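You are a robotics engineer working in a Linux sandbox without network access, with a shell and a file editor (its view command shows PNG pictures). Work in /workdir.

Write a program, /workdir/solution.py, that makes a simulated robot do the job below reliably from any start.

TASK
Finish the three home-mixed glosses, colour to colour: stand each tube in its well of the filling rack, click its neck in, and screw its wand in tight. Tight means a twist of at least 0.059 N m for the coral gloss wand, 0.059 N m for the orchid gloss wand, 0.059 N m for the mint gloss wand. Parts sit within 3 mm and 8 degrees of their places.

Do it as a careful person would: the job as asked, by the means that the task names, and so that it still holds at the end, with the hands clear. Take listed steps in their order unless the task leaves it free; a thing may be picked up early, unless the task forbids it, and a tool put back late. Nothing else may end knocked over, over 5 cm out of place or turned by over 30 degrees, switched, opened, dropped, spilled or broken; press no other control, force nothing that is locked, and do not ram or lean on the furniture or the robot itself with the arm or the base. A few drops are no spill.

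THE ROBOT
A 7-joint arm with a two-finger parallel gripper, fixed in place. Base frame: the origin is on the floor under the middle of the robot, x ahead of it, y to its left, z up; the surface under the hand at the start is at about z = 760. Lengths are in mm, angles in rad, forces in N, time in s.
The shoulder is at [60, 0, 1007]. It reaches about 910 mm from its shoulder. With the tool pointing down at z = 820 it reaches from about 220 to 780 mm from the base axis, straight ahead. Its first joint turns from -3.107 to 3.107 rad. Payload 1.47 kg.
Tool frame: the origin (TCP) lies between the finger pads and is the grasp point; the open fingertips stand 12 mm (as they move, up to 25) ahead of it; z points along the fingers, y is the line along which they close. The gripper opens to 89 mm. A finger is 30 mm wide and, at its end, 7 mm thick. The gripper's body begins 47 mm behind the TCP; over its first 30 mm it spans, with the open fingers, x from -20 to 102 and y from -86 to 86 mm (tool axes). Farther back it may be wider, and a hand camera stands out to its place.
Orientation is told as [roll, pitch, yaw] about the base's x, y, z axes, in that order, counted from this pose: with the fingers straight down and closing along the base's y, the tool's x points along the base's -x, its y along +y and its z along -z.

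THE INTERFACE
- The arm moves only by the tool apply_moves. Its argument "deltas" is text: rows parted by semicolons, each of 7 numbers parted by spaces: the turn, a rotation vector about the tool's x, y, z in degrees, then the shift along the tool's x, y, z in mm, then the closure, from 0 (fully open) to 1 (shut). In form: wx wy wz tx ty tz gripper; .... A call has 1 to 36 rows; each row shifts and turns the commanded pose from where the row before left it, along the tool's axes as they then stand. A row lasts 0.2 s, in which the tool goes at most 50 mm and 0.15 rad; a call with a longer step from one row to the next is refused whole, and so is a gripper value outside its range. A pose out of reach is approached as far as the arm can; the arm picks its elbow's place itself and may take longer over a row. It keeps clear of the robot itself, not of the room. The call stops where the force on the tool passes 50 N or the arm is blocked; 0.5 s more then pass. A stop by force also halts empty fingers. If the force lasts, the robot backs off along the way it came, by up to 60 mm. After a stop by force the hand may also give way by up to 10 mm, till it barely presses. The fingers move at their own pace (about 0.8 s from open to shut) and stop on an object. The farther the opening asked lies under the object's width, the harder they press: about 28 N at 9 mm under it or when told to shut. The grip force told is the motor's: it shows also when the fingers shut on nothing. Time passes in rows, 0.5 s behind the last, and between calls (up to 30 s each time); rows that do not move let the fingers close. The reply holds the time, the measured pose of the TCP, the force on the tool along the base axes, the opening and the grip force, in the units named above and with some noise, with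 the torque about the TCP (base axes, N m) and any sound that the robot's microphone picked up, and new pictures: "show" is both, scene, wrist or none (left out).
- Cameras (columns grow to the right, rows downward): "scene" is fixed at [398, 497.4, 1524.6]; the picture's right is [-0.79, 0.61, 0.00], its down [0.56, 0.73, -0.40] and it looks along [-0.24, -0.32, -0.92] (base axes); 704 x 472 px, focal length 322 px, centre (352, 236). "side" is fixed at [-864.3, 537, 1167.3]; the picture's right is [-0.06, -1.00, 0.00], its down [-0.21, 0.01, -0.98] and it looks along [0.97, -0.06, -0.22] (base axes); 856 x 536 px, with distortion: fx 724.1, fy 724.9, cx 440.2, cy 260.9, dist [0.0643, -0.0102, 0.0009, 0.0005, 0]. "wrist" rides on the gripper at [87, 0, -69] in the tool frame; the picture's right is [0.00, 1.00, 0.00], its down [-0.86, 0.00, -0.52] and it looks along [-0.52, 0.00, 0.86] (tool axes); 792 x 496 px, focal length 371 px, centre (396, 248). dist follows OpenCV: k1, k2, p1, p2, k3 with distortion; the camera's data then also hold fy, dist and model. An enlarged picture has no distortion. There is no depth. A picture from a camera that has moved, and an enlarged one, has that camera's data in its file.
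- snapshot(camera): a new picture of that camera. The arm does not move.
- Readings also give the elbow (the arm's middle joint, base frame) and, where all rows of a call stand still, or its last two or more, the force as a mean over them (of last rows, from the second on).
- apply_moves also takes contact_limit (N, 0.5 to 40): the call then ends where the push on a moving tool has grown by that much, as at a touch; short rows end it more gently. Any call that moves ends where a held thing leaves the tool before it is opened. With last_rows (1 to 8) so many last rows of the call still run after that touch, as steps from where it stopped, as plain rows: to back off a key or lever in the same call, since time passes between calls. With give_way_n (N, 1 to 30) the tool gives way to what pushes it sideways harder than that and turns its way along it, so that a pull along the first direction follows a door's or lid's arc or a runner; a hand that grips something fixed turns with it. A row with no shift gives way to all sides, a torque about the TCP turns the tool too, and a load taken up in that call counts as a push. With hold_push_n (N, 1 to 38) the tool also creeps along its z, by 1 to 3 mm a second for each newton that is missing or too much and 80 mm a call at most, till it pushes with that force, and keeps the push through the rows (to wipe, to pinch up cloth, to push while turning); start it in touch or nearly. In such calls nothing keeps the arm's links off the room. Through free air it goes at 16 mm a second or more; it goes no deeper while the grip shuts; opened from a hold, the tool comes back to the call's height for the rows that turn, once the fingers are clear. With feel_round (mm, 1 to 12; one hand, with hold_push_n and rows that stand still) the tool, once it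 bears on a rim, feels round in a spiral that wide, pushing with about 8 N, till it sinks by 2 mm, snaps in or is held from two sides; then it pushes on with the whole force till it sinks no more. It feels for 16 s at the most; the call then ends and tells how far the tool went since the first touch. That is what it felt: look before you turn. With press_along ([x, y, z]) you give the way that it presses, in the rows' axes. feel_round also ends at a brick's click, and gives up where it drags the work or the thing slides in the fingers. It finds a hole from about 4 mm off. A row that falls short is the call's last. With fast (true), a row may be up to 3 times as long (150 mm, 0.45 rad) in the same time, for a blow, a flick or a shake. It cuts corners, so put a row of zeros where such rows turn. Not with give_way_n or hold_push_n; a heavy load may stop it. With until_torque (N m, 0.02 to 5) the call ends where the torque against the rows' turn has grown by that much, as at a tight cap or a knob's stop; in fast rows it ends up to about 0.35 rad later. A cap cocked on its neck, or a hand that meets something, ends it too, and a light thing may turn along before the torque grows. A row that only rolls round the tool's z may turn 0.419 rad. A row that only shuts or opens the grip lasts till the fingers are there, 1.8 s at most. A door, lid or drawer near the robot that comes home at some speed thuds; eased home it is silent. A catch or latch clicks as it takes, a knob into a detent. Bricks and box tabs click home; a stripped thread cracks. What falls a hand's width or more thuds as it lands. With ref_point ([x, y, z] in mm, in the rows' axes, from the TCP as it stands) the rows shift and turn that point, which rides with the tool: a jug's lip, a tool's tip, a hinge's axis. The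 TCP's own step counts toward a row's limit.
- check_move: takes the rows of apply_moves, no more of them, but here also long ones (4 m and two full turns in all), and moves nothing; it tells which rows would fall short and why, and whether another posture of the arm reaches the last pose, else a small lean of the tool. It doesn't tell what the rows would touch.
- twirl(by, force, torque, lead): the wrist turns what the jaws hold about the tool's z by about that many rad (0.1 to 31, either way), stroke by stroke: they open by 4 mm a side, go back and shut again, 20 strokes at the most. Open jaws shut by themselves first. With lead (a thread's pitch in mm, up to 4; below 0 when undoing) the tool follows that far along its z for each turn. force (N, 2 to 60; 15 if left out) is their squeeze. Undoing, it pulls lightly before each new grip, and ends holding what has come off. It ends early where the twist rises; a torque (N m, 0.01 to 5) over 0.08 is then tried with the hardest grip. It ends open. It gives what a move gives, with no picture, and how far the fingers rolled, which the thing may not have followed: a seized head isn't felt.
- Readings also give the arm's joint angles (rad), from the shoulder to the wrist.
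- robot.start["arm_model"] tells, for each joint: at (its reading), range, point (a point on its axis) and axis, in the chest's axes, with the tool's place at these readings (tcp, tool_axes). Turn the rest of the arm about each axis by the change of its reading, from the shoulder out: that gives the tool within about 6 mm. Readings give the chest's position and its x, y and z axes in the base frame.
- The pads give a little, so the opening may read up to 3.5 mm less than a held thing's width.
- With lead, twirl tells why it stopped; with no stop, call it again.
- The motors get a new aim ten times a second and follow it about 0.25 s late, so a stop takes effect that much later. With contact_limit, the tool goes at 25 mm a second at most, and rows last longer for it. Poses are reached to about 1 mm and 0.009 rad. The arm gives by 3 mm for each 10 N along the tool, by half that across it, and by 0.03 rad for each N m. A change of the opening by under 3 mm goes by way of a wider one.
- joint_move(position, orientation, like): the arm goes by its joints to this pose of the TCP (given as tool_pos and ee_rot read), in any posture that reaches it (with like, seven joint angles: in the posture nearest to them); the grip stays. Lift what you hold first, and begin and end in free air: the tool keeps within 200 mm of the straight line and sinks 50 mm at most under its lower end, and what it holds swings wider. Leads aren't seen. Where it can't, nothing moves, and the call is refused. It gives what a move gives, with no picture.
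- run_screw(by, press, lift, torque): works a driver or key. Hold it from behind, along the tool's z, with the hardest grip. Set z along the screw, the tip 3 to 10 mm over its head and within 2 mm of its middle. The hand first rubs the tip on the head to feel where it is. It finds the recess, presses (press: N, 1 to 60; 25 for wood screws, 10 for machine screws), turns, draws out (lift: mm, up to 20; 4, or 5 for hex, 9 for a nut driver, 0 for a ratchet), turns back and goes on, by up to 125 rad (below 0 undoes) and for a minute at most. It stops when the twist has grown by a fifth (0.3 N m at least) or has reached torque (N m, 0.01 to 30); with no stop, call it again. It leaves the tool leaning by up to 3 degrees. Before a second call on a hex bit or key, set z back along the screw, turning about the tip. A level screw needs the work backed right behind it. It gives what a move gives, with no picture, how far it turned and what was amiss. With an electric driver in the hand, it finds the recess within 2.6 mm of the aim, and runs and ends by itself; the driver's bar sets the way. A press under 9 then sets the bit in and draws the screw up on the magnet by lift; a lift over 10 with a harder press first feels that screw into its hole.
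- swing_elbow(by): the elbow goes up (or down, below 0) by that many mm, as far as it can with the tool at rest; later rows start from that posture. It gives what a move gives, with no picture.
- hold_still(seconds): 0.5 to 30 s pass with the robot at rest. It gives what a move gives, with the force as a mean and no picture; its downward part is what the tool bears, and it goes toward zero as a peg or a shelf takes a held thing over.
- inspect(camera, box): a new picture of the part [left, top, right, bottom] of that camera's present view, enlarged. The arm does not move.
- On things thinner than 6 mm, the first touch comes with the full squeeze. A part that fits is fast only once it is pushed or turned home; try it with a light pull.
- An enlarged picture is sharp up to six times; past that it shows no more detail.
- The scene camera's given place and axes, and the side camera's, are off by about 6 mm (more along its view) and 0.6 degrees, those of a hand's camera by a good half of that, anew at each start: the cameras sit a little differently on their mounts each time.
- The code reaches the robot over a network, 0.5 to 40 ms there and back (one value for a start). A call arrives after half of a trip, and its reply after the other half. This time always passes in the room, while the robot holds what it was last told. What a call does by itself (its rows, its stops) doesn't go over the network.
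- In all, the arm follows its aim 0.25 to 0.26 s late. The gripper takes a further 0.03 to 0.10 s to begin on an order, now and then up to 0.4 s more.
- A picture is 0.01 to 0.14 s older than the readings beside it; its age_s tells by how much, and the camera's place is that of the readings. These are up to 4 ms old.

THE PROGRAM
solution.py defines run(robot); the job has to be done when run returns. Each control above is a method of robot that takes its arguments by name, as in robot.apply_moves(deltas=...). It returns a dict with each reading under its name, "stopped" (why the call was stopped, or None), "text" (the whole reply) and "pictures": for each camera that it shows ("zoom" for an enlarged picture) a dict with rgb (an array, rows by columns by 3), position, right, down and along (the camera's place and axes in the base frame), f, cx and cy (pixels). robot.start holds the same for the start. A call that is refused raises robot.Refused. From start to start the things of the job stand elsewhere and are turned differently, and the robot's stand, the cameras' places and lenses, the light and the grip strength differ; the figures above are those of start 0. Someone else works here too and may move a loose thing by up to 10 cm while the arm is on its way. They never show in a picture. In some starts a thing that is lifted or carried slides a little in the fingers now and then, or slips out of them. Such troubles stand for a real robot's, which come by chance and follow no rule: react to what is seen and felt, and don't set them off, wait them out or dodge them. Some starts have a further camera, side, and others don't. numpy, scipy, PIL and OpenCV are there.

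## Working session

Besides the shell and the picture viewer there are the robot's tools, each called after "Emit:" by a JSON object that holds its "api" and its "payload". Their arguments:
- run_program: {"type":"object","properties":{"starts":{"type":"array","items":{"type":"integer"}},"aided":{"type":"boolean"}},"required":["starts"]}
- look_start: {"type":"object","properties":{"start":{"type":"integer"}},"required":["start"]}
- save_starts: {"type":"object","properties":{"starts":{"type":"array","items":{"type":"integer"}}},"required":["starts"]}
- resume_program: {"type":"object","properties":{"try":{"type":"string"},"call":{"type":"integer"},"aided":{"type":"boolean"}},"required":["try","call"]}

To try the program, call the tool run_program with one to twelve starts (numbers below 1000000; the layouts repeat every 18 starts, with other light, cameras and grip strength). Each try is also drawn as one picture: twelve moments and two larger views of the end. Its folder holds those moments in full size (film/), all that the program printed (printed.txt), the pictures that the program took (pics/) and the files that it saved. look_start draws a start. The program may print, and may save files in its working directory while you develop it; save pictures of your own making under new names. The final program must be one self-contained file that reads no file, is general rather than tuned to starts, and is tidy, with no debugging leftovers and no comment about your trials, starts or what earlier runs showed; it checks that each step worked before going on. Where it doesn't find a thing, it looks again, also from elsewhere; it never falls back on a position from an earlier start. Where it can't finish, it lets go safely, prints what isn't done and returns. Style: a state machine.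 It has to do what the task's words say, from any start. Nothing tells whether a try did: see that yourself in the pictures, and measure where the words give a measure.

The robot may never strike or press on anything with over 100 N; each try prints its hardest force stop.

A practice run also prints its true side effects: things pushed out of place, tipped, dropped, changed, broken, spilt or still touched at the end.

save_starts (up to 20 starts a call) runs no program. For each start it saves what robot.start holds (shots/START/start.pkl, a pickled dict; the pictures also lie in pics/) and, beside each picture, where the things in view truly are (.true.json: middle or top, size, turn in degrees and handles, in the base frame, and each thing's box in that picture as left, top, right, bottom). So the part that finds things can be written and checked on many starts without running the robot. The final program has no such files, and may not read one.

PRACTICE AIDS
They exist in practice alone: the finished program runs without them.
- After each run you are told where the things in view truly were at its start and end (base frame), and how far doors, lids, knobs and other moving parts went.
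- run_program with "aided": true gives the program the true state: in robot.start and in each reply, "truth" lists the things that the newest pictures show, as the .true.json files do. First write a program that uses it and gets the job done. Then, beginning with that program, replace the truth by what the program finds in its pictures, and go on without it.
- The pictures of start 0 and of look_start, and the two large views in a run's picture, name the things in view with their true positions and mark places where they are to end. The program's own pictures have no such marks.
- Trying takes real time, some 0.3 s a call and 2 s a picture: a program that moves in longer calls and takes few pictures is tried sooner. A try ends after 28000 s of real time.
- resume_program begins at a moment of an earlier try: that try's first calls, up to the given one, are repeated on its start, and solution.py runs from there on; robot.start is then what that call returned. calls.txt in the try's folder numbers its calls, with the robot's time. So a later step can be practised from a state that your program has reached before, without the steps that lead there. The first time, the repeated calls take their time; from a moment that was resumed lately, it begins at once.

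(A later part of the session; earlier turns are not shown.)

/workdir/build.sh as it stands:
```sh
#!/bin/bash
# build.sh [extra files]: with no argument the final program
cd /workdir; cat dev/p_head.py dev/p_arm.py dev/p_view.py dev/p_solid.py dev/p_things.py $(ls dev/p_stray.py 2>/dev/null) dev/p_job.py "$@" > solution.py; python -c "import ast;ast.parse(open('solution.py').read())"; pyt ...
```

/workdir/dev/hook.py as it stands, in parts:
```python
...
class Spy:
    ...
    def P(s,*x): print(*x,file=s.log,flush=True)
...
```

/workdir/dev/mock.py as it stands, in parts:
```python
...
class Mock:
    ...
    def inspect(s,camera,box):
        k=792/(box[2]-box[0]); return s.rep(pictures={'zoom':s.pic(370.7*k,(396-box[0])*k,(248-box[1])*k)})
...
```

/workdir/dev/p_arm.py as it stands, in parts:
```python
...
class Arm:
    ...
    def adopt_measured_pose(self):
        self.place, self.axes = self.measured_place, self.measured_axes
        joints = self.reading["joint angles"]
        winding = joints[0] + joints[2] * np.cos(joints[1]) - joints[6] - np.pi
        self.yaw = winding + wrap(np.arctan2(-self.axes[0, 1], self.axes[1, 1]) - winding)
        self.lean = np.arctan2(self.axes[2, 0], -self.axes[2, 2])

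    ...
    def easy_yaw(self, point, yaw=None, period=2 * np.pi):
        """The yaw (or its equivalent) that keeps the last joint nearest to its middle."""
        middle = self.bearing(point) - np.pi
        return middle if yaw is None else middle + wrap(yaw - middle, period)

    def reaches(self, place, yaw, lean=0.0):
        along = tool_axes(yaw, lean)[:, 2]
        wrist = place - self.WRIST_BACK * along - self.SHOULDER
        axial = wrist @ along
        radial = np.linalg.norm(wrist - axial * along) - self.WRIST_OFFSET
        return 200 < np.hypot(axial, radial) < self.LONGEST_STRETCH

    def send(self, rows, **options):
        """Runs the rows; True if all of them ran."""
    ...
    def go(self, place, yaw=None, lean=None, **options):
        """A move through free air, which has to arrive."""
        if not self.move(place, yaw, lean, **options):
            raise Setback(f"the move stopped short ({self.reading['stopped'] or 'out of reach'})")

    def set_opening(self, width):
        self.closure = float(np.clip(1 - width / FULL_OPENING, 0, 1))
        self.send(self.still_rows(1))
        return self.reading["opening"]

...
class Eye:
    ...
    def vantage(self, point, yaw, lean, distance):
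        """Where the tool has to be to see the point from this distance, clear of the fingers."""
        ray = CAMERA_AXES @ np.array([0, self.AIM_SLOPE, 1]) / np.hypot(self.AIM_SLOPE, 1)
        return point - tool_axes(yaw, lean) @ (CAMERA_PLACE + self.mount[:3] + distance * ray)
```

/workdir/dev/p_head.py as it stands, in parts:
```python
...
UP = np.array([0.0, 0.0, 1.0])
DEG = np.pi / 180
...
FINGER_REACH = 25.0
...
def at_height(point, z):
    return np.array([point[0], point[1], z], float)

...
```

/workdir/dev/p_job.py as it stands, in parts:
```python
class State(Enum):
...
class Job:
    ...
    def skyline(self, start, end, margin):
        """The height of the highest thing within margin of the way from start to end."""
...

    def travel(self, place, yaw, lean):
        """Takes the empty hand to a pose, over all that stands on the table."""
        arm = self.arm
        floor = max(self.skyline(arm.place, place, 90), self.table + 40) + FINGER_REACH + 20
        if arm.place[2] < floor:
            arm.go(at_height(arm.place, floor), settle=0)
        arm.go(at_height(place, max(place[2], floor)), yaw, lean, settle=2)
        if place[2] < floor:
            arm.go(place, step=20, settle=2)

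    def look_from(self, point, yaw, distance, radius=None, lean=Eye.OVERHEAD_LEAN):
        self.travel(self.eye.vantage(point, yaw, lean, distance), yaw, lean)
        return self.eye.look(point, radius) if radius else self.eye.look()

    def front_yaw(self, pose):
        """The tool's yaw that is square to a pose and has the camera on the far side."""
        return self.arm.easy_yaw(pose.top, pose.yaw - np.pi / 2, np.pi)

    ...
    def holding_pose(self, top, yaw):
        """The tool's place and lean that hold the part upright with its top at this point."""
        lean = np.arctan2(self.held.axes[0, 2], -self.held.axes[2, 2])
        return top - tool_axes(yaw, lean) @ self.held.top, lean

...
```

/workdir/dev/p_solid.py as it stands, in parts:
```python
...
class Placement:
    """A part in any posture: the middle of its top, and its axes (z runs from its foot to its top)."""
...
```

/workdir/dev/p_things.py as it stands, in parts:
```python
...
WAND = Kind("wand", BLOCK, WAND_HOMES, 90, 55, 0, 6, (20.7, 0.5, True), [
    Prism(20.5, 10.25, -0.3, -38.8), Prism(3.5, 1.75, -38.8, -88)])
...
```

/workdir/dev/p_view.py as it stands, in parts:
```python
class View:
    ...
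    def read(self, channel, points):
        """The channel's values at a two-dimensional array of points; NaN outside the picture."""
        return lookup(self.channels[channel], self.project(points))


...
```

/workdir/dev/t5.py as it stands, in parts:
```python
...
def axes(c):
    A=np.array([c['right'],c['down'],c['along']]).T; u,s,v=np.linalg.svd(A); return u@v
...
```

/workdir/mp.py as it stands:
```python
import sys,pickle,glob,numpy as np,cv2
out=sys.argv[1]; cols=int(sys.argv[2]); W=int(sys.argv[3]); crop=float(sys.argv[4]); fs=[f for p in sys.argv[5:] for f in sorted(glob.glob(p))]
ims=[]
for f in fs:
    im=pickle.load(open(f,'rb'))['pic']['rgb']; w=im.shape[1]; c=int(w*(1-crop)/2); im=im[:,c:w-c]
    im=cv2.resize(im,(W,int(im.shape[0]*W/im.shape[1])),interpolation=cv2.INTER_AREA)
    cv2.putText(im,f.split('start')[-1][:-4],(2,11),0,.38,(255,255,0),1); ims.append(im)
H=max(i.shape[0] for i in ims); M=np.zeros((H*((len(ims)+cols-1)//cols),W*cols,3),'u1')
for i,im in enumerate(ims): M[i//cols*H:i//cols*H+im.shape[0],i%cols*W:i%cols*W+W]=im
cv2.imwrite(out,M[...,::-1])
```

```bash
cd /workdir; grep -h "calibrate (\|^  X\|^insert\|twirl\|MOVED\|until" runs/012_start4/log.txt | sed 's/  */ /g; s/yaw -\?0.0 lean -\?0.0//' | cut -c1-170
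```

```text
 calibrate ([ 1.8412 2.4088 1.6274 -0.0055 0.0012 -0.0044], Pose([392.36 392.62 793.91],-45.0), 1.000) 
 X A start d [ 1.8 0.3 29.1] F [ 0. -0. -0.5]  t 65.9 
 X 26.0 d [ 1.3 -0. 26. ] F [-0.2 0.3 -0.4]  t 67.2 
 X 25.0 d [ 1.4 0.2 24.7] F [-0.3 -0.2 -0.2]  t 68.5 
 X 24.0 d [ 1.2 -0. 24.2] F [-0.8 -0. 1. ]  t 69.8 
 X 23.0 d [ 1. -0.8 23.8] F [-1.4 0.3 1.4]  t 71.1 
 X 22.0 d [ 1.1 -1. 23.7] F [-3.3 0.4 3.3]  t 72.4 
 X 21.0 d [ 1.1 -0.7 21. ] F [-1.8 0.4 -0. ]  t 73.7 
 X 20.0 d [ 0.8 -0.8 20.1] F [-1.8 -0. 0.2]  t 75.0 
 X 19.0 d [ 1. -0.8 18.7] F [-2.7 -0. -0.5]  t 76.3 
 X 18.0 d [ 1.1 -0.7 17.7] F [-3.2 -0.1 0.7]  t 77.6 
 X A start d [ 0.1 -1.4 28.2] F [ 0.2 -0.3 -0.4]  t 80.0 
 X 26.0 d [-0.1 -2. 26.1] F [ 0.2 -0. -0.1]  t 81.3 
 X 25.0 d [-0.1 -2. 25.1] F [ 0.2 0.1 -0.4]  t 82.7 
 X 24.0 d [-0.3 -1. 24.2] F [ 0. -0.2 -0.3]  t 84.0 
 X 23.0 d [ 0.1 -1. 22.9] F [-0.2 0.2 -0.3]  t 85.3 
 X 22.0 d [-0. -0.8 21.7] F [-0.2 0.6 -0.4]  t 86.6 
 X 21.0 d [-0. -0.7 21.6] F [-0.1 0.4 -0.2]  t 87.9 
 X 20.0 d [-0.7 -0.7 20.2] F [ 0.8 0.4 -0.5]  t 89.2 
 X 19.0 d [ 0.5 -1. 18.6] F [-0.2 2.1 -0.3]  t 90.5 
 X 18.0 d [ 0.5 -1. 18.7] F [-0. 2.5 -0.6]  t 91.8 
 X final touch d [0.8 0.4 0.1] F [-0.5 -0.1 0.2]  t 97.2 
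 X final d [ 0.7 0.5 -0.1] F [-1.4 0.3 7.2] yaw 0.2 lean 0.2 t 99.7 
 X B start d [ 1.7 0.2 28.9] F [ 0.2 -0.2 -0.4]  t 125.5 
 X touch d [ 1.3 0.7 24.4] F [-0.6 1.4 0.7]  t 126.6 
 X press d [ 1.2 0.5 24. ] F [-3.2 0.2 5.4] yaw 0.1 lean -0.1 t 129.1 
 X C start d [ 1.1 0.5 27. ] F [-0.1 -0.2 -0.5]  t 131.3 
 X touch d [ 0.6 -0.3 23.4] F [-0.1 -0.8 -0.5]  t 132.4 
 X press d [ 0.9 -0.3 -0. ] F [-1. 0. 0.1] yaw 0.1 lean -0.1 t 134.9 
 X C start d [-0.5 1.1 27.4] F [ 0.2 0.1 -0.1]  t 137.9 
 X touch d [-0.4 0.7 2.1] F [-0.1 -1.1 -1. ]  t 140.7 
 X press d [ 0.3 0.7 -0.1] F [-0.8 -0.1 4.7] yaw -0.3 lean -0.1 t 143.2 
 X B start d [-1.5 0.7 26.2] F [ 0. 0.2 -0.3]  t 146.2 
 X touch d [-0.5 0.9 15.1] F [ 2. -1.3 -0.8]  t 148.0 
 X press d [-0.4 0.7 -0.1] F [ 2.1 -0.2 1.6] yaw 0.1 lean -0.0 t 150.5 
 X final touch d [-0.3 0.5 -0.2] F [ 0.6 -0.5 0.7]  t 156.2 
 X final d [ 0.7 0.3 -0.2] F [-0.9 0.2 7. ] yaw 0.0 lean -0.1 t 158.7 
 X E start d [ 1. 0.5 28.6] F [ 0.4 0.4 -0.3]  t 186.8 
 X giveway d [0.8 0.1 1.4] F [1.1 0.3 0.2] yaw 0.1 lean -0.2 t 190.9 
 X E start d [-0.9 0.7 29. ] F [-0.1 -0. -0.2]  t 193.9 
 X giveway d [-0.5 0.7 2.4] F [ 0.5 -0.4 -0.2] yaw -0.3 lean 0.2 t 198.0 
 X C start d [-0.5 0.5 28.6] F [-0.1 -0. -0.3]  t 201.1 
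 X touch d [-0.5 0.2 0.6] F [-0.4 -0.1 1.4]  t 203.6 
 X C start d [ 1.9 0.1 28.4] F [-0.1 0.2 -0. ]  t 206.6 
 X touch d [ 1.3 0.3 24.5] F [0.5 0.2 0.1]  t 207.7 
 X press d [-0.2 -0.2 8.6] F [-0.8 0.1 1.3] yaw 0.1 lean -0.2 t 210.2 
 X final touch d [-0. 0.3 0.3] F [-0.1 0.1 0.4]  t 215.9 
 X final d [ 0.7 -0.1 0.1] F [-0.7 0.2 7.4] yaw -0.4 lean 0.1 t 218.4 
 X C start d [ 0.4 -0.5 9.9] F [-0. -0.1 -0.2]  t 276.9 
 X touch d [ 0.8 -0.6 5.9] F [-0.7 0.4 0.4]  t 278.3 
 X press d [ 0.3 -0.4 0.3] F [-0.1 0.2 1.6] yaw -0.1 lean 0.0 t 280.8 snap
 X B start d [ 0.1 0.3 10.7] F [-0. 0.1 0. ]  t 317.8 
 X touch d [ 1.5 -0.5 5.9] F [-0.9 -0.7 -0. ]  t 319.2 
 X press d [ 0.8 -0.2 0.2] F [-1. 0.2 1.5] yaw -0.0 lean -0.3 t 321.7 snap
 X C start d [0.8 0.4 9.9] F [ 0.2 0.1 -0.4]  t 361.4 
 X touch d [ 1.4 -0.4 3. ] F [-0.7 -0.4 -0.5]  t 362.7 
 X press d [ 1.7 -0.6 2.9] F [-0.7 0.2 2.6] yaw 0.1 lean -0.1 t 365.2 
 X C start d [-1.3 1.2 9. ] F [ 0.2 0. -0. ]  t 367.5 
 X touch d [-1. 1. -0.7] F [-0.3 0.4 -0.1]  t 368.6 
 X final touch d [-0.9 0.1 -0.6] F [ 0.1 -0.4 -0.2]  t 372.3 
 X final d [-0.4 0. -0.7] F [-1. 0.3 5.7] yaw 0.1 lean 0.1 t 374.8 
 #280 twirl {'by': 22, 'lead': 2.0, 'torque': 0.1} t 442.6 [398.6, 398.6, 875.9] F [-0.5, 0.4, -0.5] op 32.0 the twist at the wrist rose to the torque asked for 
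 X twist 16 10.4 0.103 -0.001
 X twist 13 16.6 0.138 0.004
 X twist 10 20.9 0.229 -0.009
 #344 apply_moves {'until_torque': 0.1} t 511.5 [398.6, 399.3, 876.6] F [0.0, 0.4, 0.5] op 20.8 stopped in row 3: the torque grew by the amount asked 
 X until -1.6625160092881082 0.01
 X B start d [ 1.5 -0.7 9.9] F [ 0.1 -0.1 -0. ]  t 554.4 
 X touch d [0.7 0.1 0.6] F [ 0.4 -0.6 -0.3]  t 555.5 
 X final touch d [0.4 0.2 4.4] F [-0.9 -0.5 0.7]  t 559.1 
 X final d [0.9 0.1 4.2] F [-0.5 -0.1 5.5] yaw 0.2 lean -0.1 t 561.6 
```

```bash
cd /workdir; grep -A12 "^fasten_wand_mint" runs/012_start4/log.txt | cut -c1-200 | head -8; grep -B3 -A3 "carry_neck_coral" runs/012_start4/log.txt | cut -c1-200; ls runs/012_start4/*.pkl | xargs -n1 basename | tr '\n' ' '; python mp.py m.png 4 480 1 'runs/012_start4/*fasten_wand*.pkl' 'runs/012_start4/*locate_neck_coral.pkl' 'runs/012_start4/*fasten_tube*.pkl' 'runs/011_start3/*fasten_tube_coral.pkl' 'runs/011_start3/*locate_tube_[om]*.pkl'
```

```text
fasten_wand_mint t 564.1 # 386
    scan (Pose([447.92 359.52 880.91],-47.1), 0.838)  
    fit (Pose([446.45 359.53 880.91],-47.1), 0.906)  
    see_upright Pose([446.45 359.53 880.91],-47.1) true [443.0, 356.0, 839.0] top 885.0 yaw -47.0 tilt 7 
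  SETBACK it does not stand in its place
regroup_wand_mint t 567.5 # 390
choose_wand_mint t 568.5 # 391
locate_wand_mint t 568.5 # 391
    see_upright Pose([192.91 492.14 795.91],-42.9) true [193.0, 492.0, 782.0] top 796.0 yaw -43.0 tilt 0 
grasp_neck_coral t 228.6 # 153
  #157 apply_moves {'contact_limit': 4} t 233.9 [192.2, 492.6, 802.7] F [0.2, -0.6, -0.1] op 38.5   
carry_neck_coral t 235.8 # 159
  #161 apply_moves {} t 238.0 [195.6, 491.3, 875.6] F [1.4, -0.6, -0.5] op 0.0  stopped in row 2: the held thing left the tool 
  SETBACK the move stopped short (stopped in row 2: the held thing left the tool; the commanded pose is now the measured one)
regroup_neck_coral t 238.0 # 161
003_survey.pkl 006_calibrate.pkl 009_calibrate.pkl 012_calibrate.pkl 015_calibrate.pkl 018_calibrate.pkl 021_calibrate.pkl 024_calibrate.pkl 027_calibrate.pkl 030_calibrate.pkl 033_locate_tube_coral.pkl 044_carry_tube_coral.pkl 075_fasten_tube_coral.pkl 078_locate_tube_orchid.pkl 089_carry_tube_orchid.pkl 114_fasten_tube_orchid.pkl 117_locate_tube_mint.pkl 128_carry_tube_mint.pkl 150_fasten_tube_mint.pkl 153_locate_neck_coral.pkl 165_locate_neck_coral.pkl 168_locate_neck_coral.pkl 171_locate_neck_coral.pkl 175_locate_neck_coral.pkl 178_locate_neck_coral.pkl 181_locate_neck_coral.pkl 185_locate_neck_orchid.pkl 196_carry_neck_orchid.pkl 205_fasten_neck_orchid.pkl 216_locate_neck_mint.pkl 227_carry_neck_mint.pkl 236_fasten_neck_mint.pkl 246_locate_wand_orchid.pkl 257_carry_wand_orchid.pkl 275_fasten_wand_orchid.pkl 365_locate_wand_mint.pkl 376_carry_wand_mint.pkl 390_fasten_wand_mint.pkl 394_locate_wand_mint.pkl 397_locate_wand_mint.pkl 400_locate_wand_mint.pkl 404_locate_wand_mint.pkl 407_locate_wand_mint.pkl 410_locate_wand_mint.pkl 
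```

View /workdir/m.png

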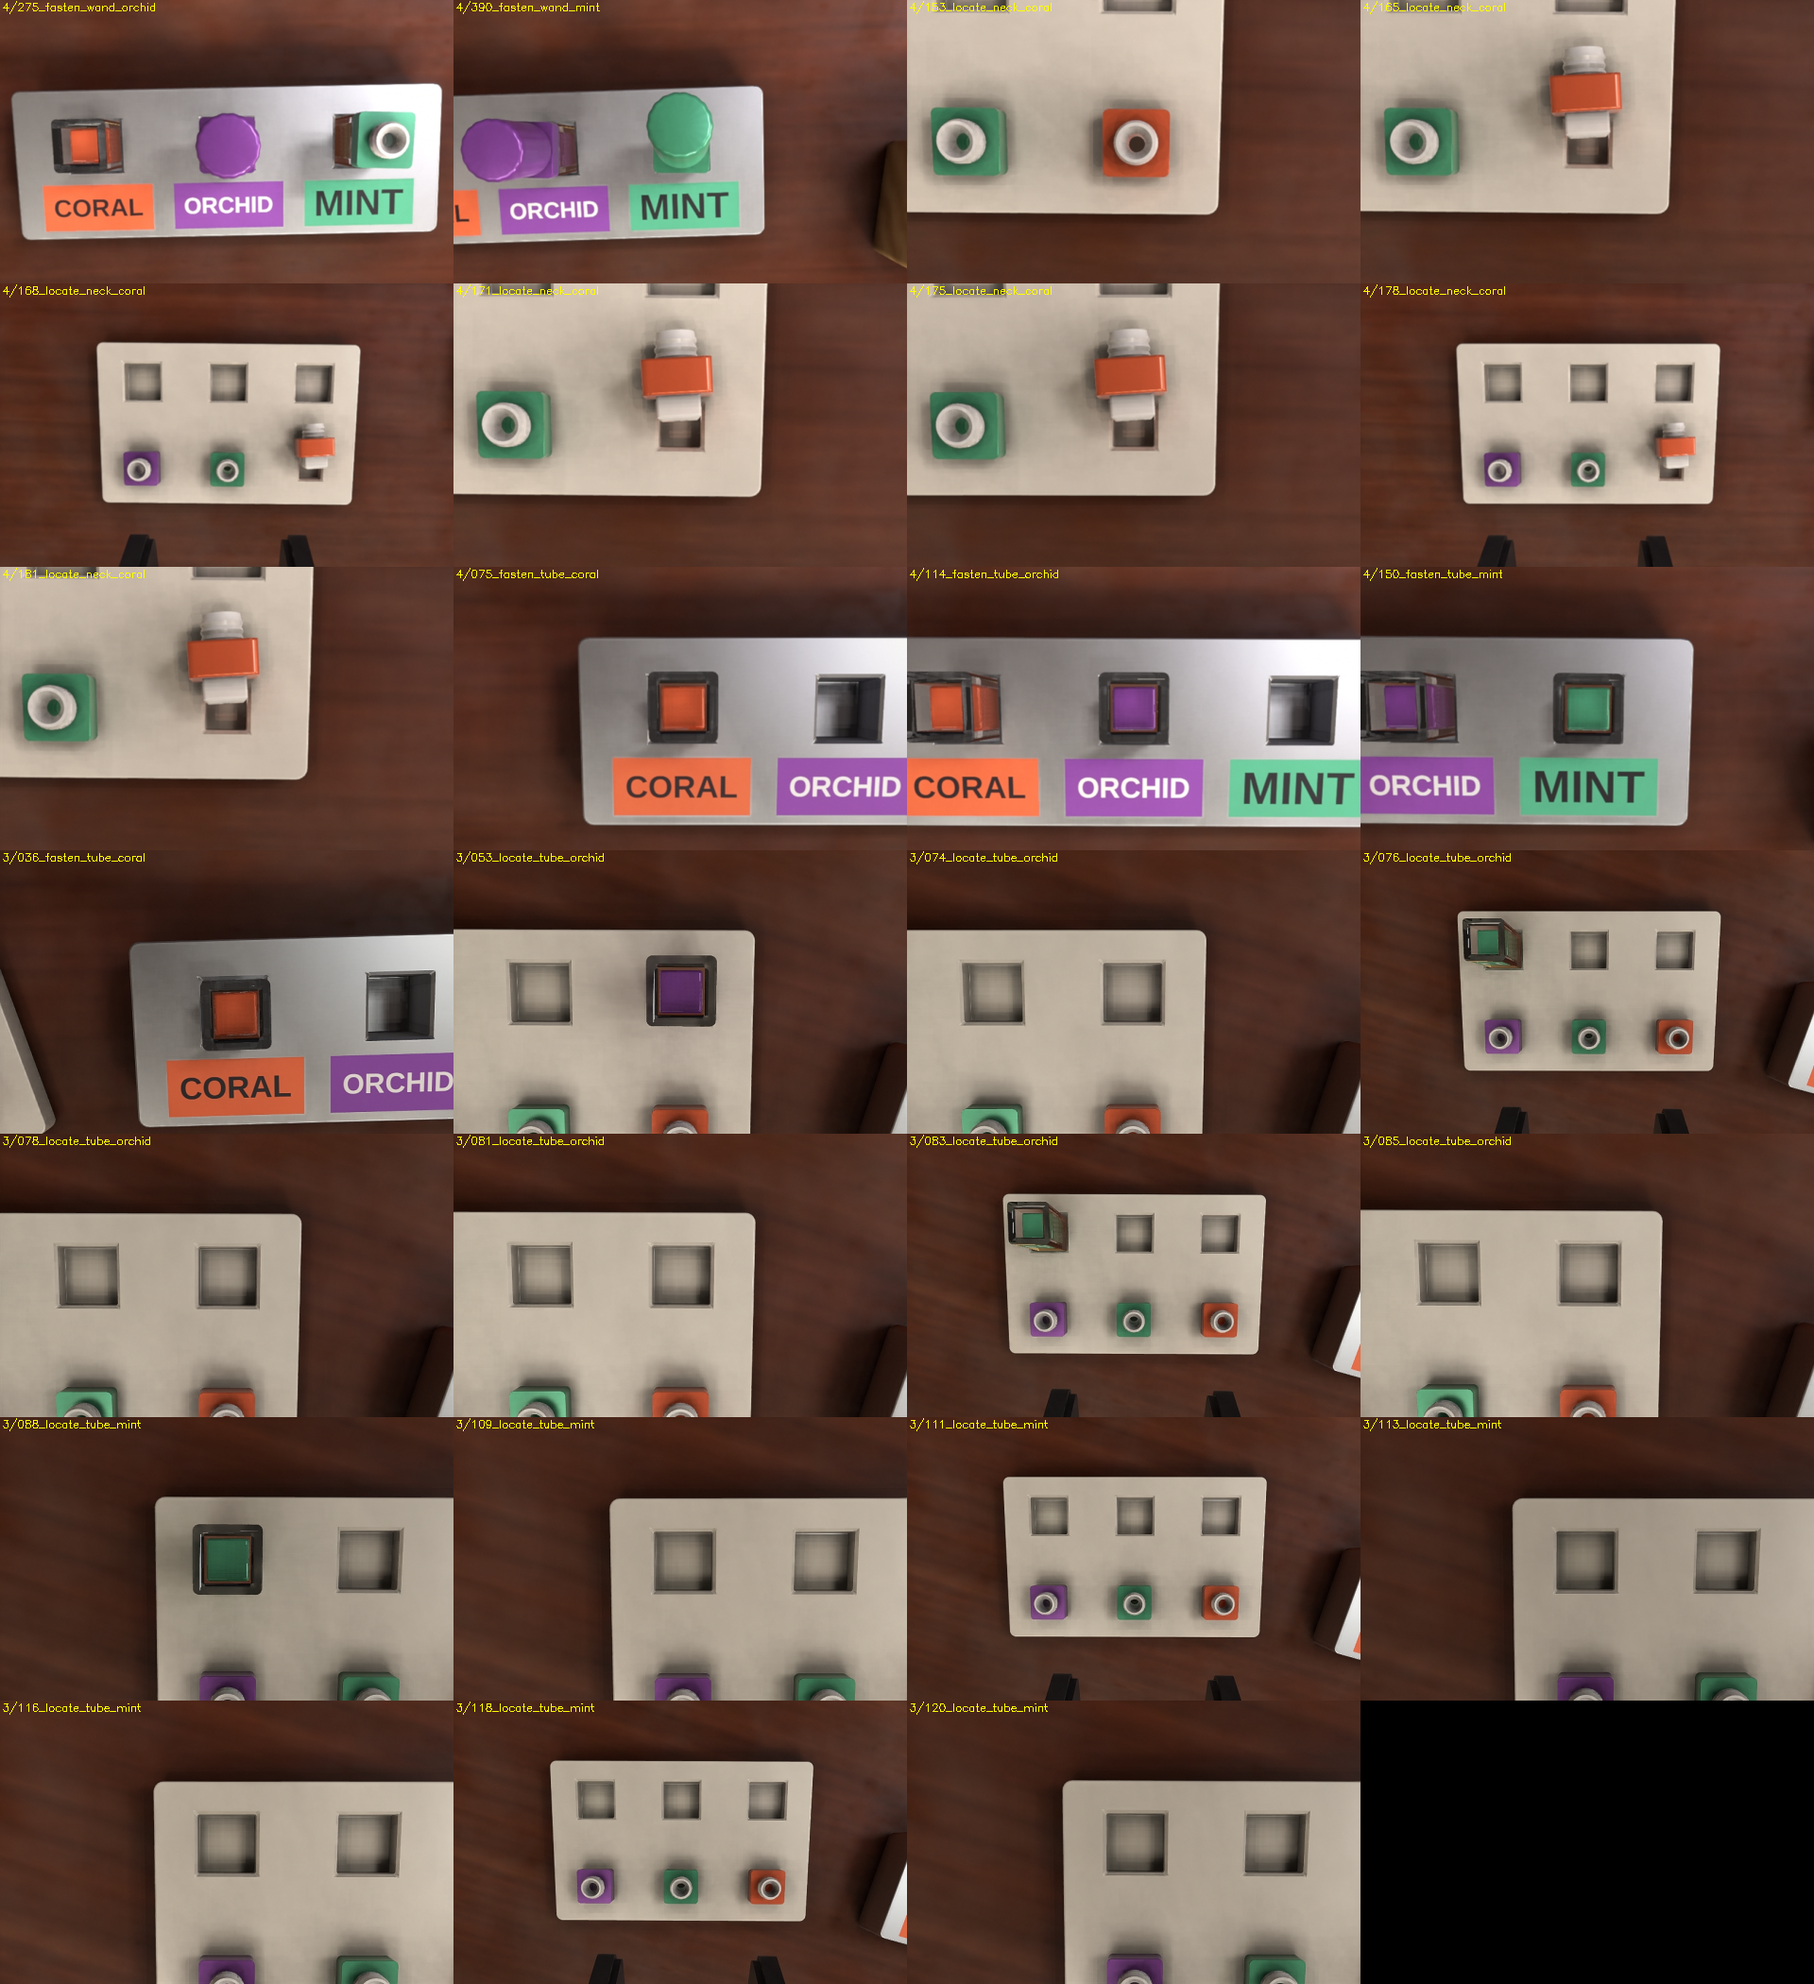

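```bash
cd /workdir; export OMP_NUM_THREADS=1; python - <<'E'
s=open('dev/p_job.py').read()
s=s.replace('''        self.travel(self.eye.vantage(point, yaw, lean, distance), yaw, lean)
        return''','''        place = self.eye.vantage(point, yaw, lean, distance)
        while place[2] < self.floor(place, place):
            distance += 10
            place = self.eye.vantage(point, yaw, lean, distance)
        self.travel(place, yaw, lean)
        return''')
s=s.replace('''        floor = max(self.skyline(arm.place, place, 90), self.table + 40) + FINGER_REACH + 20
''','''        floor = self.floor(arm.place, place)
''')
s=s.replace('''    def travel(self''','''    def floor(self, start, end):
        """The lowest safe height of the empty hand on a way."""
        return max(self.skyline(start, end, 90), self.table + 40) + FINGER_REACH + 20

    def travel(self''')
open('dev/p_job.py','w').write(s)
E
cat > dev/x2.py <<'E'
def tweak(job,spy):
    a=job.arm; P=spy.P; rng=np.random.default_rng(int(a.place[0]*10))
    if 'side' in spy.start['pictures'] and abs(a.place[0]-35)<3:
        c=spy.start['pictures']['side']; p0=a.place.copy()
        for yaw,w in ((0,38),(0,22),(0,70),(-90,38)):
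            a.set_opening(w); a.go(p0,yaw*DEG,0,settle=2); spy.tag=f'hand{yaw}_{w}'
            q=np.array([c['right'],c['down'],c['along']])@(p0+[0,0,90]-c['position']); u,v=q[:2]/q[2]*724+[440,261]
            spy.inspect(camera='side',box=[int(u-190),max(0,int(v-119)),int(u+190),max(0,int(v-119))+238])
    def carry():
        kind,seat=job.part.kind,job.seat(job.part); yaw=job.front_yaw(seat); nm=f'{job.part.colour} gloss {kind.name}'
        over,lean=job.holding_pose(seat.top+(kind.sink+12)*UP,yaw)
        foot=dict(tube=838,neck=845,wand=870)[kind.name]; h=foot+kind.length+kind.grip
        a.go(at_height(a.place,h),step=15,settle=0); f=rng.uniform(.05,.9); end=a.place+f*(at_height(over,h)-a.place)
        n=int(np.linalg.norm(end-a.place)/25)+1; d=a.axes.T@(end-a.place)/n
        a.send([[0,0,0,*d,1]]*n+[[0,0,0,*d,.7]]*2); a.adopt_measured_pose(); job.held=None; a.set_opening(60); a.go(at_height(a.place,960))
        spy.tag=f'wide_{kind.name}_{job.part.colour}'; drop=at_height(end,775); job.look_from(drop,a.easy_yaw(drop),380); t=spy.T[nm]; c=np.array(t['centre'],float); P('DROP',nm,np.round(drop),t)
        n=0
        for sw,ln in ((0,22.6),(90,-8),(-90,-8),(0,50),(0,-8)):
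            y=a.easy_yaw(c)+sw*DEG
            if a.reaches(job.eye.vantage(c,y,ln*DEG,230),y,ln*DEG):
                spy.tag=f'stray_{kind.name}_{job.part.colour}'; job.look_from(c,y,200,60 if kind is WAND else 45,ln*DEG); n+=1
                if n==4: break
        job.part.placement=Placement(c+25*UP,np.eye(3)); job.part.done=True
        return State.CHOOSE
    job.carry=carry
    def search(): job.part.done=True; return State.CHOOSE
    job.search=search
E
./build.sh dev/hook.py dev/x2.py
```

```text
969 solution.py
```

Emit:
{"api": "run_program", "payload": {"starts": [0,8,10], "aided": true}}

```text
start 0: the program ran to its end; ended at 438 s after 317 calls; force stops 0; side effects: none; picture: runs/013_start0/film.png
truly, at the start (base frame, mm): coral gloss tube middle [126.0, 585.0, 795.0], turned -19.0 degrees; orchid gloss tube middle [179.0, 567.0, 795.0], turned -19.0 degrees; mint gloss tube middle [73.0, 603.0, 795.0], turned -19.0 degrees; coral gloss neck middle [161.0, 514.0, 782.0], turned -19.0 degrees; coral gloss wand middle [453.0, 295.0, 815.0], turned -38.0 degrees; orchid gloss neck middle [55.0, 550.0, 782.0], turned -19.0 degrees; orchid gloss wand middle [540.0, 224.0, 815.0], turned -38.0 degrees; mint gloss neck middle [108.0, 532.0, 782.0], turned -19.0 degrees; mint gloss wand middle [497.0, 259.0, 815.0], turned -38.0 degrees; tube board middle [117.0, 558.0, 768.0], turned -19.0 degrees; filling rack middle [322.0, 393.0, 777.0], turned -45.0 degrees
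truly, at the end (base frame, mm): coral gloss tube middle [216.0, 492.0, 778.0], turned -19.0 degrees; orchid gloss tube middle [303.0, 552.0, 771.0], turned -128.0 degrees; mint gloss tube middle [189.0, 640.0, 789.0], turned 121.0 degrees; coral gloss neck middle [294.0, 523.0, 772.0], turned 54.0 degrees; coral gloss wand middle [382.0, 341.0, 799.0], turned -109.0 degrees; orchid gloss neck middle [170.0, 412.0, 772.0], turned -83.0 degrees; orchid gloss wand middle [508.0, 492.0, 770.0], turned 38.0 degrees; mint gloss neck middle [131.0, 521.0, 790.0], turned -26.0 degrees; mint gloss wand middle [489.0, 486.0, 771.0], turned -150.0 degrees; slim cherry lipstick middle [513.0, 516.0, 766.0], turned 25.0 degrees; slim cherry lipstick sleeve middle [493.0, 557.0, 766.0], turned to 0.0 degrees (shut 0.0, open 720.0); coral lip gloss wand middle [588.0, 428.0, 767.0], turned 41.0 degrees; clear lip gloss middle [570.0, 426.0, 767.0], turned -139.0 degrees; slim cherry lipstick cap middle [492.0, 559.0, 766.0], turned 25.0 degrees; nude lip gloss middle [526.0, 364.0, 767.0], turned -129.0 degrees; clear lip gloss wand middle [583.0, 412.0, 767.0], turned -139.0 degrees
truly, parts that move: slim cherry lipstick sleeve turns from 0 (shut) to 720 (open) degrees: 0 at the start, 0 to 0 on the way, 0 at the end
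grasp, the coral neck: the fingers met something on the way down
grasp, the coral neck: the fingers met something on the way down
carry, the orchid wand: the move stopped short (out of reach)
locate, the orchid wand: the move stopped short (out of reach)
locate, the orchid wand: the move stopped short (out of reach)
carry, the mint wand: the move stopped short (out of reach)
locate, the mint wand: the move stopped short (out of reach)
locate, the mint wand: the move stopped short (out of reach)
Not done: the orchid wand, the mint wand

start 8: the program ran to its end; ended at 316 s after 236 calls; force stops 0; side effects: none; picture: runs/013_start8/film.png
truly, at the start (base frame, mm): coral gloss tube middle [286.0, 651.0, 795.0], turned -51.0 degrees; orchid gloss tube middle [322.0, 608.0, 795.0], turned -51.0 degrees; mint gloss tube middle [251.0, 694.0, 795.0], turned -51.0 degrees; coral gloss neck middle [279.0, 572.0, 782.0], turned -51.0 degrees; coral gloss wand middle [605.0, 294.0, 815.0], turned -29.0 degrees; orchid gloss neck middle [207.0, 659.0, 782.0], turned -51.0 degrees; orchid gloss wand middle [702.0, 238.0, 815.0], turned -29.0 degrees; mint gloss neck middle [243.0, 615.0, 782.0], turned -51.0 degrees; mint gloss wand middle [653.0, 266.0, 815.0], turned -29.0 degrees; tube board middle [265.0, 633.0, 768.0], turned -51.0 degrees
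truly, at the end (base frame, mm): coral gloss tube middle [353.0, 554.0, 771.0], turned -102.0 degrees; orchid gloss tube middle [550.0, 625.0, 771.0], turned -13.0 degrees; mint gloss tube middle [490.0, 432.0, 805.0], turned 130.0 degrees; coral gloss neck middle [396.0, 524.0, 808.0], turned -48.0 degrees; coral gloss wand middle [605.0, 294.0, 815.0], turned -29.0 degrees; orchid gloss neck middle [288.0, 650.0, 782.0], turned 83.0 degrees; orchid gloss wand middle [702.0, 238.0, 815.0], turned -29.0 degrees; mint gloss neck middle [432.0, 483.0, 808.0], turned -50.0 degrees; mint gloss wand middle [653.0, 266.0, 815.0], turned -29.0 degrees; wand block middle [653.0, 266.0, 791.0], turned -30.0 degrees; nude lip gloss wand middle [682.0, 422.0, 767.0], turned -129.0 degrees; nude lip gloss middle [668.0, 434.0, 767.0], turned -129.0 degrees; clear lip gloss wand middle [724.0, 483.0, 767.0], turned -139.0 degrees; coral lip gloss middle [742.0, 484.0, 767.0], turned 41.0 degrees; makeup brush middle [884.0, 262.0, 776.0], turned 35.0 degrees; filling rack middle [463.0, 463.0, 777.0], turned -45.0 degrees
grasp, the coral wand: the move stopped short (out of reach)
grasp, the coral wand: the move stopped short (out of reach)
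grasp, the coral wand: the move stopped short (out of reach)
locate, the orchid wand: the move stopped short (out of reach)
locate, the orchid wand: the move stopped short (out of reach)
locate, the orchid wand: the move stopped short (out of reach)
grasp, the mint wand: the move stopped short (out of reach)
locate, the mint wand: the move stopped short (out of reach)
locate, the mint wand: the move stopped short (out of reach)
Not done: the coral wand, the orchid wand, the mint wand

start 10: the program ran to its end; ended at 409 s after 288 calls; force stops 0; side effects: mix mint wand on the floor; picture: runs/013_start10/film.png
truly, at the start (base frame, mm): coral gloss tube middle [234.0, 546.0, 795.0], turned -28.0 degrees; orchid gloss tube middle [283.0, 520.0, 795.0], turned -28.0 degrees; mint gloss tube middle [184.0, 573.0, 795.0], turned -28.0 degrees; coral gloss neck middle [257.0, 471.0, 782.0], turned -28.0 degrees; coral gloss wand middle [542.0, 280.0, 815.0], turned -55.0 degrees; orchid gloss neck middle [158.0, 523.0, 782.0], turned -28.0 degrees; orchid gloss wand middle [604.0, 186.0, 815.0], turned -55.0 degrees; mint gloss neck middle [208.0, 497.0, 782.0], turned -28.0 degrees; mint gloss wand middle [573.0, 233.0, 815.0], turned -55.0 degrees; tube board middle [221.0, 522.0, 768.0], turned -28.0 degrees; filling rack middle [392.0, 393.0, 777.0], turned -45.0 degrees; peach mini lip gloss middle [408.0, 639.0, 767.0], turned 6.0 degrees; pink mini lip gloss middle [422.0, 640.0, 766.0], turned 6.0 degrees; peach mini lip gloss wand middle [406.0, 655.0, 767.0], turned 6.0 degrees; dusty rose lip gloss middle [435.0, 652.0, 767.0], turned 5.0 degrees; pink mini lip gloss wand middle [421.0, 652.0, 766.0], turned 6.0 degrees
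truly, at the end (base frame, mm): coral gloss tube middle [384.0, 430.0, 805.0], turned -103.0 degrees; orchid gloss tube middle [293.0, 355.0, 771.0], turned -150.0 degrees; mint gloss tube middle [436.0, 379.0, 805.0], turned -146.0 degrees; coral gloss neck middle [322.0, 453.0, 808.0], turned -26.0 degrees; coral gloss wand middle [561.0, 415.0, 770.0], turned -179.0 degrees; orchid gloss neck middle [165.0, 556.0, 787.0], turned 171.0 degrees; orchid gloss wand middle [469.0, 137.0, 771.0], turned 79.0 degrees; mint gloss neck middle [335.0, 364.0, 771.0], turned 59.0 degrees; mint gloss wand middle [170.0, 54.0, 11.0], turned 14.0 degrees; wand block middle [573.0, 233.0, 791.0], turned -56.0 degrees; nude lip gloss wand middle [612.0, 352.0, 767.0], turned -129.0 degrees; nude lip gloss middle [597.0, 364.0, 767.0], turned -129.0 degrees; filling rack middle [392.0, 393.0, 777.0], turned -45.0 degrees; clear lip gloss wand middle [653.0, 412.0, 767.0], turned -139.0 degrees; clear lip gloss middle [641.0, 426.0, 767.0], turned -139.0 degrees; coral lip gloss middle [671.0, 414.0, 767.0], turned 41.0 degrees
carry, the mint wand: the move stopped short (out of reach)
All three glosses are finished.
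```

```bash
cd /workdir; ls; ls dev runs; wc -l dev/p_*.py; cat build.sh; cat dev/p_head.py dev/p_arm.py
```

```text
build.sh
dev
m.png
m2.png
m_neck.png
m_scene0.png
m_scene1.png
m_tube.png
m_wand.png
m_wrist0.png
m_wrist1.png
mont.py
mp.py
pics
runs
shots
solution.py
start0
summ.py
dev:
cal0.npy
common.py
e1.py
e2.py
e3.py
e4.py
e5.py
e6.py
e7.py
hook.py
lib0.py
mock.py
mounts.pkl
p_arm.py
p_head.py
p_job.py
p_solid.py
p_things.py
p_view.py
t1.py
t2.py
t3.py
t4.py
t5.py
t6.py
t7.py
t8.py
t9.py
x1.py
x2.py

runs:
002_start0
003_start0
004_start0
005_start0
006_start0
007_start0
008_start0
009_start1
009_start14
009_start2
009_start6
009_start8
009_start9
010_start3
010_start4
011_start3
011_start4
012_start4
013_start0
013_start10
013_start8
  140 dev/p_arm.py
   42 dev/p_head.py
  331 dev/p_job.py
  114 dev/p_solid.py
   79 dev/p_things.py
  177 dev/p_view.py
  883 total
#!/bin/bash
# build.sh [extra files]: with no argument the final program
cd /workdir; cat dev/p_head.py dev/p_arm.py dev/p_view.py dev/p_solid.py dev/p_things.py $(ls dev/p_stray.py 2>/dev/null) dev/p_job.py "$@" > solution.py; python -c "import ast;ast.parse(open('solution.py').read())"; python -m pyflakes solution.py 2>/dev/null | head; wc -l solution.py
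"""Finish three lip glosses: tube into its well, neck clicked in, wand screwed tight.

Lengths are in mm, angles in rad, forces in N. Places are in the base frame unless noted.
"""
import itertools
from dataclasses import dataclass
from enum import Enum, auto

import cv2
import numpy as np
from scipy.optimize import least_squares
from scipy.spatial.transform import Rotation

UP = np.array([0.0, 0.0, 1.0])
DEG = np.pi / 180

# The hand.
TOOL_DOWN = np.diag([-1.0, 1.0, -1.0])
CAMERA_PLACE = np.array([86.65, 0.0, -69.3])
CAMERA_AXES = Rotation.from_euler("zy", [90, -31.13], degrees=True).as_matrix()
FINGER_REACH = 25.0
FULL_OPENING = 89.0


def turn(axis, angle):
    return Rotation.from_euler(axis, angle).as_matrix()


def tool_axes(yaw, lean=0.0):
    """Fingers down, turned by yaw, then leant about the closing line, towards the camera's side."""
    return turn("z", yaw) @ TOOL_DOWN @ turn("y", lean)


def wrap(angle, period=2 * np.pi):
    return (angle + period / 2) % period - period / 2


def at_height(point, z):
    return np.array([point[0], point[1], z], float)

# The middle and half width of each colour's hue, in degrees.
HUES = {"coral": (10.0, 8.0), "orchid": (285.0, 20.0), "mint": (152.0, 25.0)}


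class Setback(Exception):
    """A step did not work out; the state machine looks again and retries."""


class Arm:
    """Moves the tool between poses (place, yaw, lean) and tracks the commanded pose."""

    SHOULDER = np.array([60.0, 0.0, 1007.0])
    WRIST_BACK, WRIST_OFFSET, LONGEST_STRETCH = 247.0, 76.0, 630.0

    def __init__(self, robot):
        self.robot = robot
        self.reading = robot.start
        self.closure = 0.0
        self.adopt_measured_pose()

    @property
    def measured_place(self):
        return np.array(self.reading["tool_pos"], float)

    @property
    def measured_axes(self):
        return turn("xyz", self.reading["ee_rot"]) @ TOOL_DOWN

    def adopt_measured_pose(self):
        self.place, self.axes = self.measured_place, self.measured_axes
        joints = self.reading["joint angles"]
        winding = joints[0] + joints[2] * np.cos(joints[1]) - joints[6] - np.pi
        self.yaw = winding + wrap(np.arctan2(-self.axes[0, 1], self.axes[1, 1]) - winding)
        self.lean = np.arctan2(self.axes[2, 0], -self.axes[2, 2])

    def bearing(self, point):
        return np.arctan2(point[1] - self.SHOULDER[1], point[0] - self.SHOULDER[0])

    def easy_yaw(self, point, yaw=None, period=2 * np.pi):
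        """The yaw (or its equivalent) that keeps the last joint nearest to its middle."""
        middle = self.bearing(point) - np.pi
        return middle if yaw is None else middle + wrap(yaw - middle, period)

    def reaches(self, place, yaw, lean=0.0):
        along = tool_axes(yaw, lean)[:, 2]
        wrist = place - self.WRIST_BACK * along - self.SHOULDER
        axial = wrist @ along
        radial = np.linalg.norm(wrist - axial * along) - self.WRIST_OFFSET
        return 200 < np.hypot(axial, radial) < self.LONGEST_STRETCH

    def send(self, rows, **options):
        """Runs the rows; True if all of them ran."""
        for first in range(0, len(rows), 36):
            text = "; ".join(" ".join(f"{v:.4f}" for v in row) for row in rows[first:first + 36])
            self.reading = self.robot.apply_moves(deltas=text, **options)
            if self.reading["stopped"] or "out of reach" in self.reading["text"]:
                return False
        return True

    def still_rows(self, count):
        return [[0.0] * 6 + [self.closure]] * count

    def move(self, place, yaw=None, lean=None, step=40.0, settle=1, **options):
        """A straight move; True if it went all the way."""
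        place = np.array(place, float)
        yaw = self.yaw if yaw is None else yaw
        lean = self.lean if lean is None else lean
        swing = np.hypot(yaw - self.yaw, lean - self.lean)
        count = int(max(np.linalg.norm(place - self.place) / step, swing / 0.12)) + 1
        shift, rows, axes = (place - self.place) / count, [], self.axes
        for share in np.arange(1, count + 1) / count:
            after = tool_axes(self.yaw + share * (yaw - self.yaw), self.lean + share * (lean - self.lean))
            spin = Rotation.from_matrix(axes.T @ after).as_rotvec(degrees=True)
            spin *= min(1.0, 8.5 / (np.linalg.norm(spin) + 1e-9))
            rows.append([*spin, *(axes.T @ shift), self.closure])
            axes = axes @ Rotation.from_rotvec(spin, degrees=True).as_matrix()
        guarded = "contact_limit" in options
        if self.send(rows + self.still_rows(0 if guarded else settle), **options):
            self.place, self.axes, self.yaw, self.lean = place, axes, yaw, lean
            if settle and np.linalg.norm(self.reading["ft_force"]) < 2:
                self.blend_in_measured_pose()
            return True
        if guarded and swing < DEG and "changed by as much" in str(self.reading["stopped"]):
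            line = shift / np.linalg.norm(shift)
            self.place = self.place + line * ((self.measured_place - self.place) @ line)
        else:
            self.adopt_measured_pose()
        return False

    def blend_in_measured_pose(self, share=0.35):
        self.place = self.place + share * (self.measured_place - self.place)
        error = Rotation.from_matrix(self.axes.T @ self.measured_axes).as_rotvec()
        self.axes = self.axes @ Rotation.from_rotvec(share * error).as_matrix()

    def go(self, place, yaw=None, lean=None, **options):
        """A move through free air, which has to arrive."""
        if not self.move(place, yaw, lean, **options):
            raise Setback(f"the move stopped short ({self.reading['stopped'] or 'out of reach'})")

    def set_opening(self, width):
        self.closure = float(np.clip(1 - width / FULL_OPENING, 0, 1))
        self.send(self.still_rows(1))
        return self.reading["opening"]

    def press(self, force, seconds=1.0, **options):
        """Pushes straight down with this force."""
        down = [round(float(v), 4) for v in self.axes.T @ -UP]
        self.send(self.still_rows(round(seconds / 0.2)), hold_push_n=force, press_along=down, **options)
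        self.adopt_measured_pose()

    def mean_twist(self, readings=8):
        return np.mean([self.robot.hold_still(seconds=0.5)["moment"][2] for _ in range(readings)])


class Eye:
    """Takes pictures with the hand camera."""

    OVERHEAD_LEAN, AIM_SLOPE = 22.6 * DEG, -0.15

    def __init__(self, robot, arm):
        self.robot, self.arm = robot, arm
        self.mount = np.zeros(6)
        self.frame = robot.start["pictures"]["wrist"]

    def look(self, point=None, radius=None):
        """A picture of the whole view, or an enlarged one of all within radius of a point."""
        self.arm.reading = self.robot.hold_still(seconds=0.5)
        if point is None:
            picture = self.robot.snapshot(camera="wrist")["pictures"]["wrist"]
        else:
            whole = View(self.frame, self.arm.measured_place, self.arm.measured_axes, self.mount)
            limits = np.array(whole.rgb.shape[1::-1])
            half = limits / 2 * min(1.0, 2 * radius * whole.focal / np.linalg.norm(point - whole.place) / limits[1])
            middle = np.clip(whole.project(point), half, limits - half)
            box = [int(v) for v in (*(middle - half), *(middle + half))]
            picture = self.robot.inspect(camera="wrist", box=box)["pictures"]["zoom"]
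        return View(picture, self.arm.measured_place, self.arm.measured_axes, self.mount)

    def vantage(self, point, yaw, lean, distance):
        """Where the tool has to be to see the point from this distance, clear of the fingers."""
        ray = CAMERA_AXES @ np.array([0, self.AIM_SLOPE, 1]) / np.hypot(self.AIM_SLOPE, 1)
        return point - tool_axes(yaw, lean) @ (CAMERA_PLACE + self.mount[:3] + distance * ray)
```

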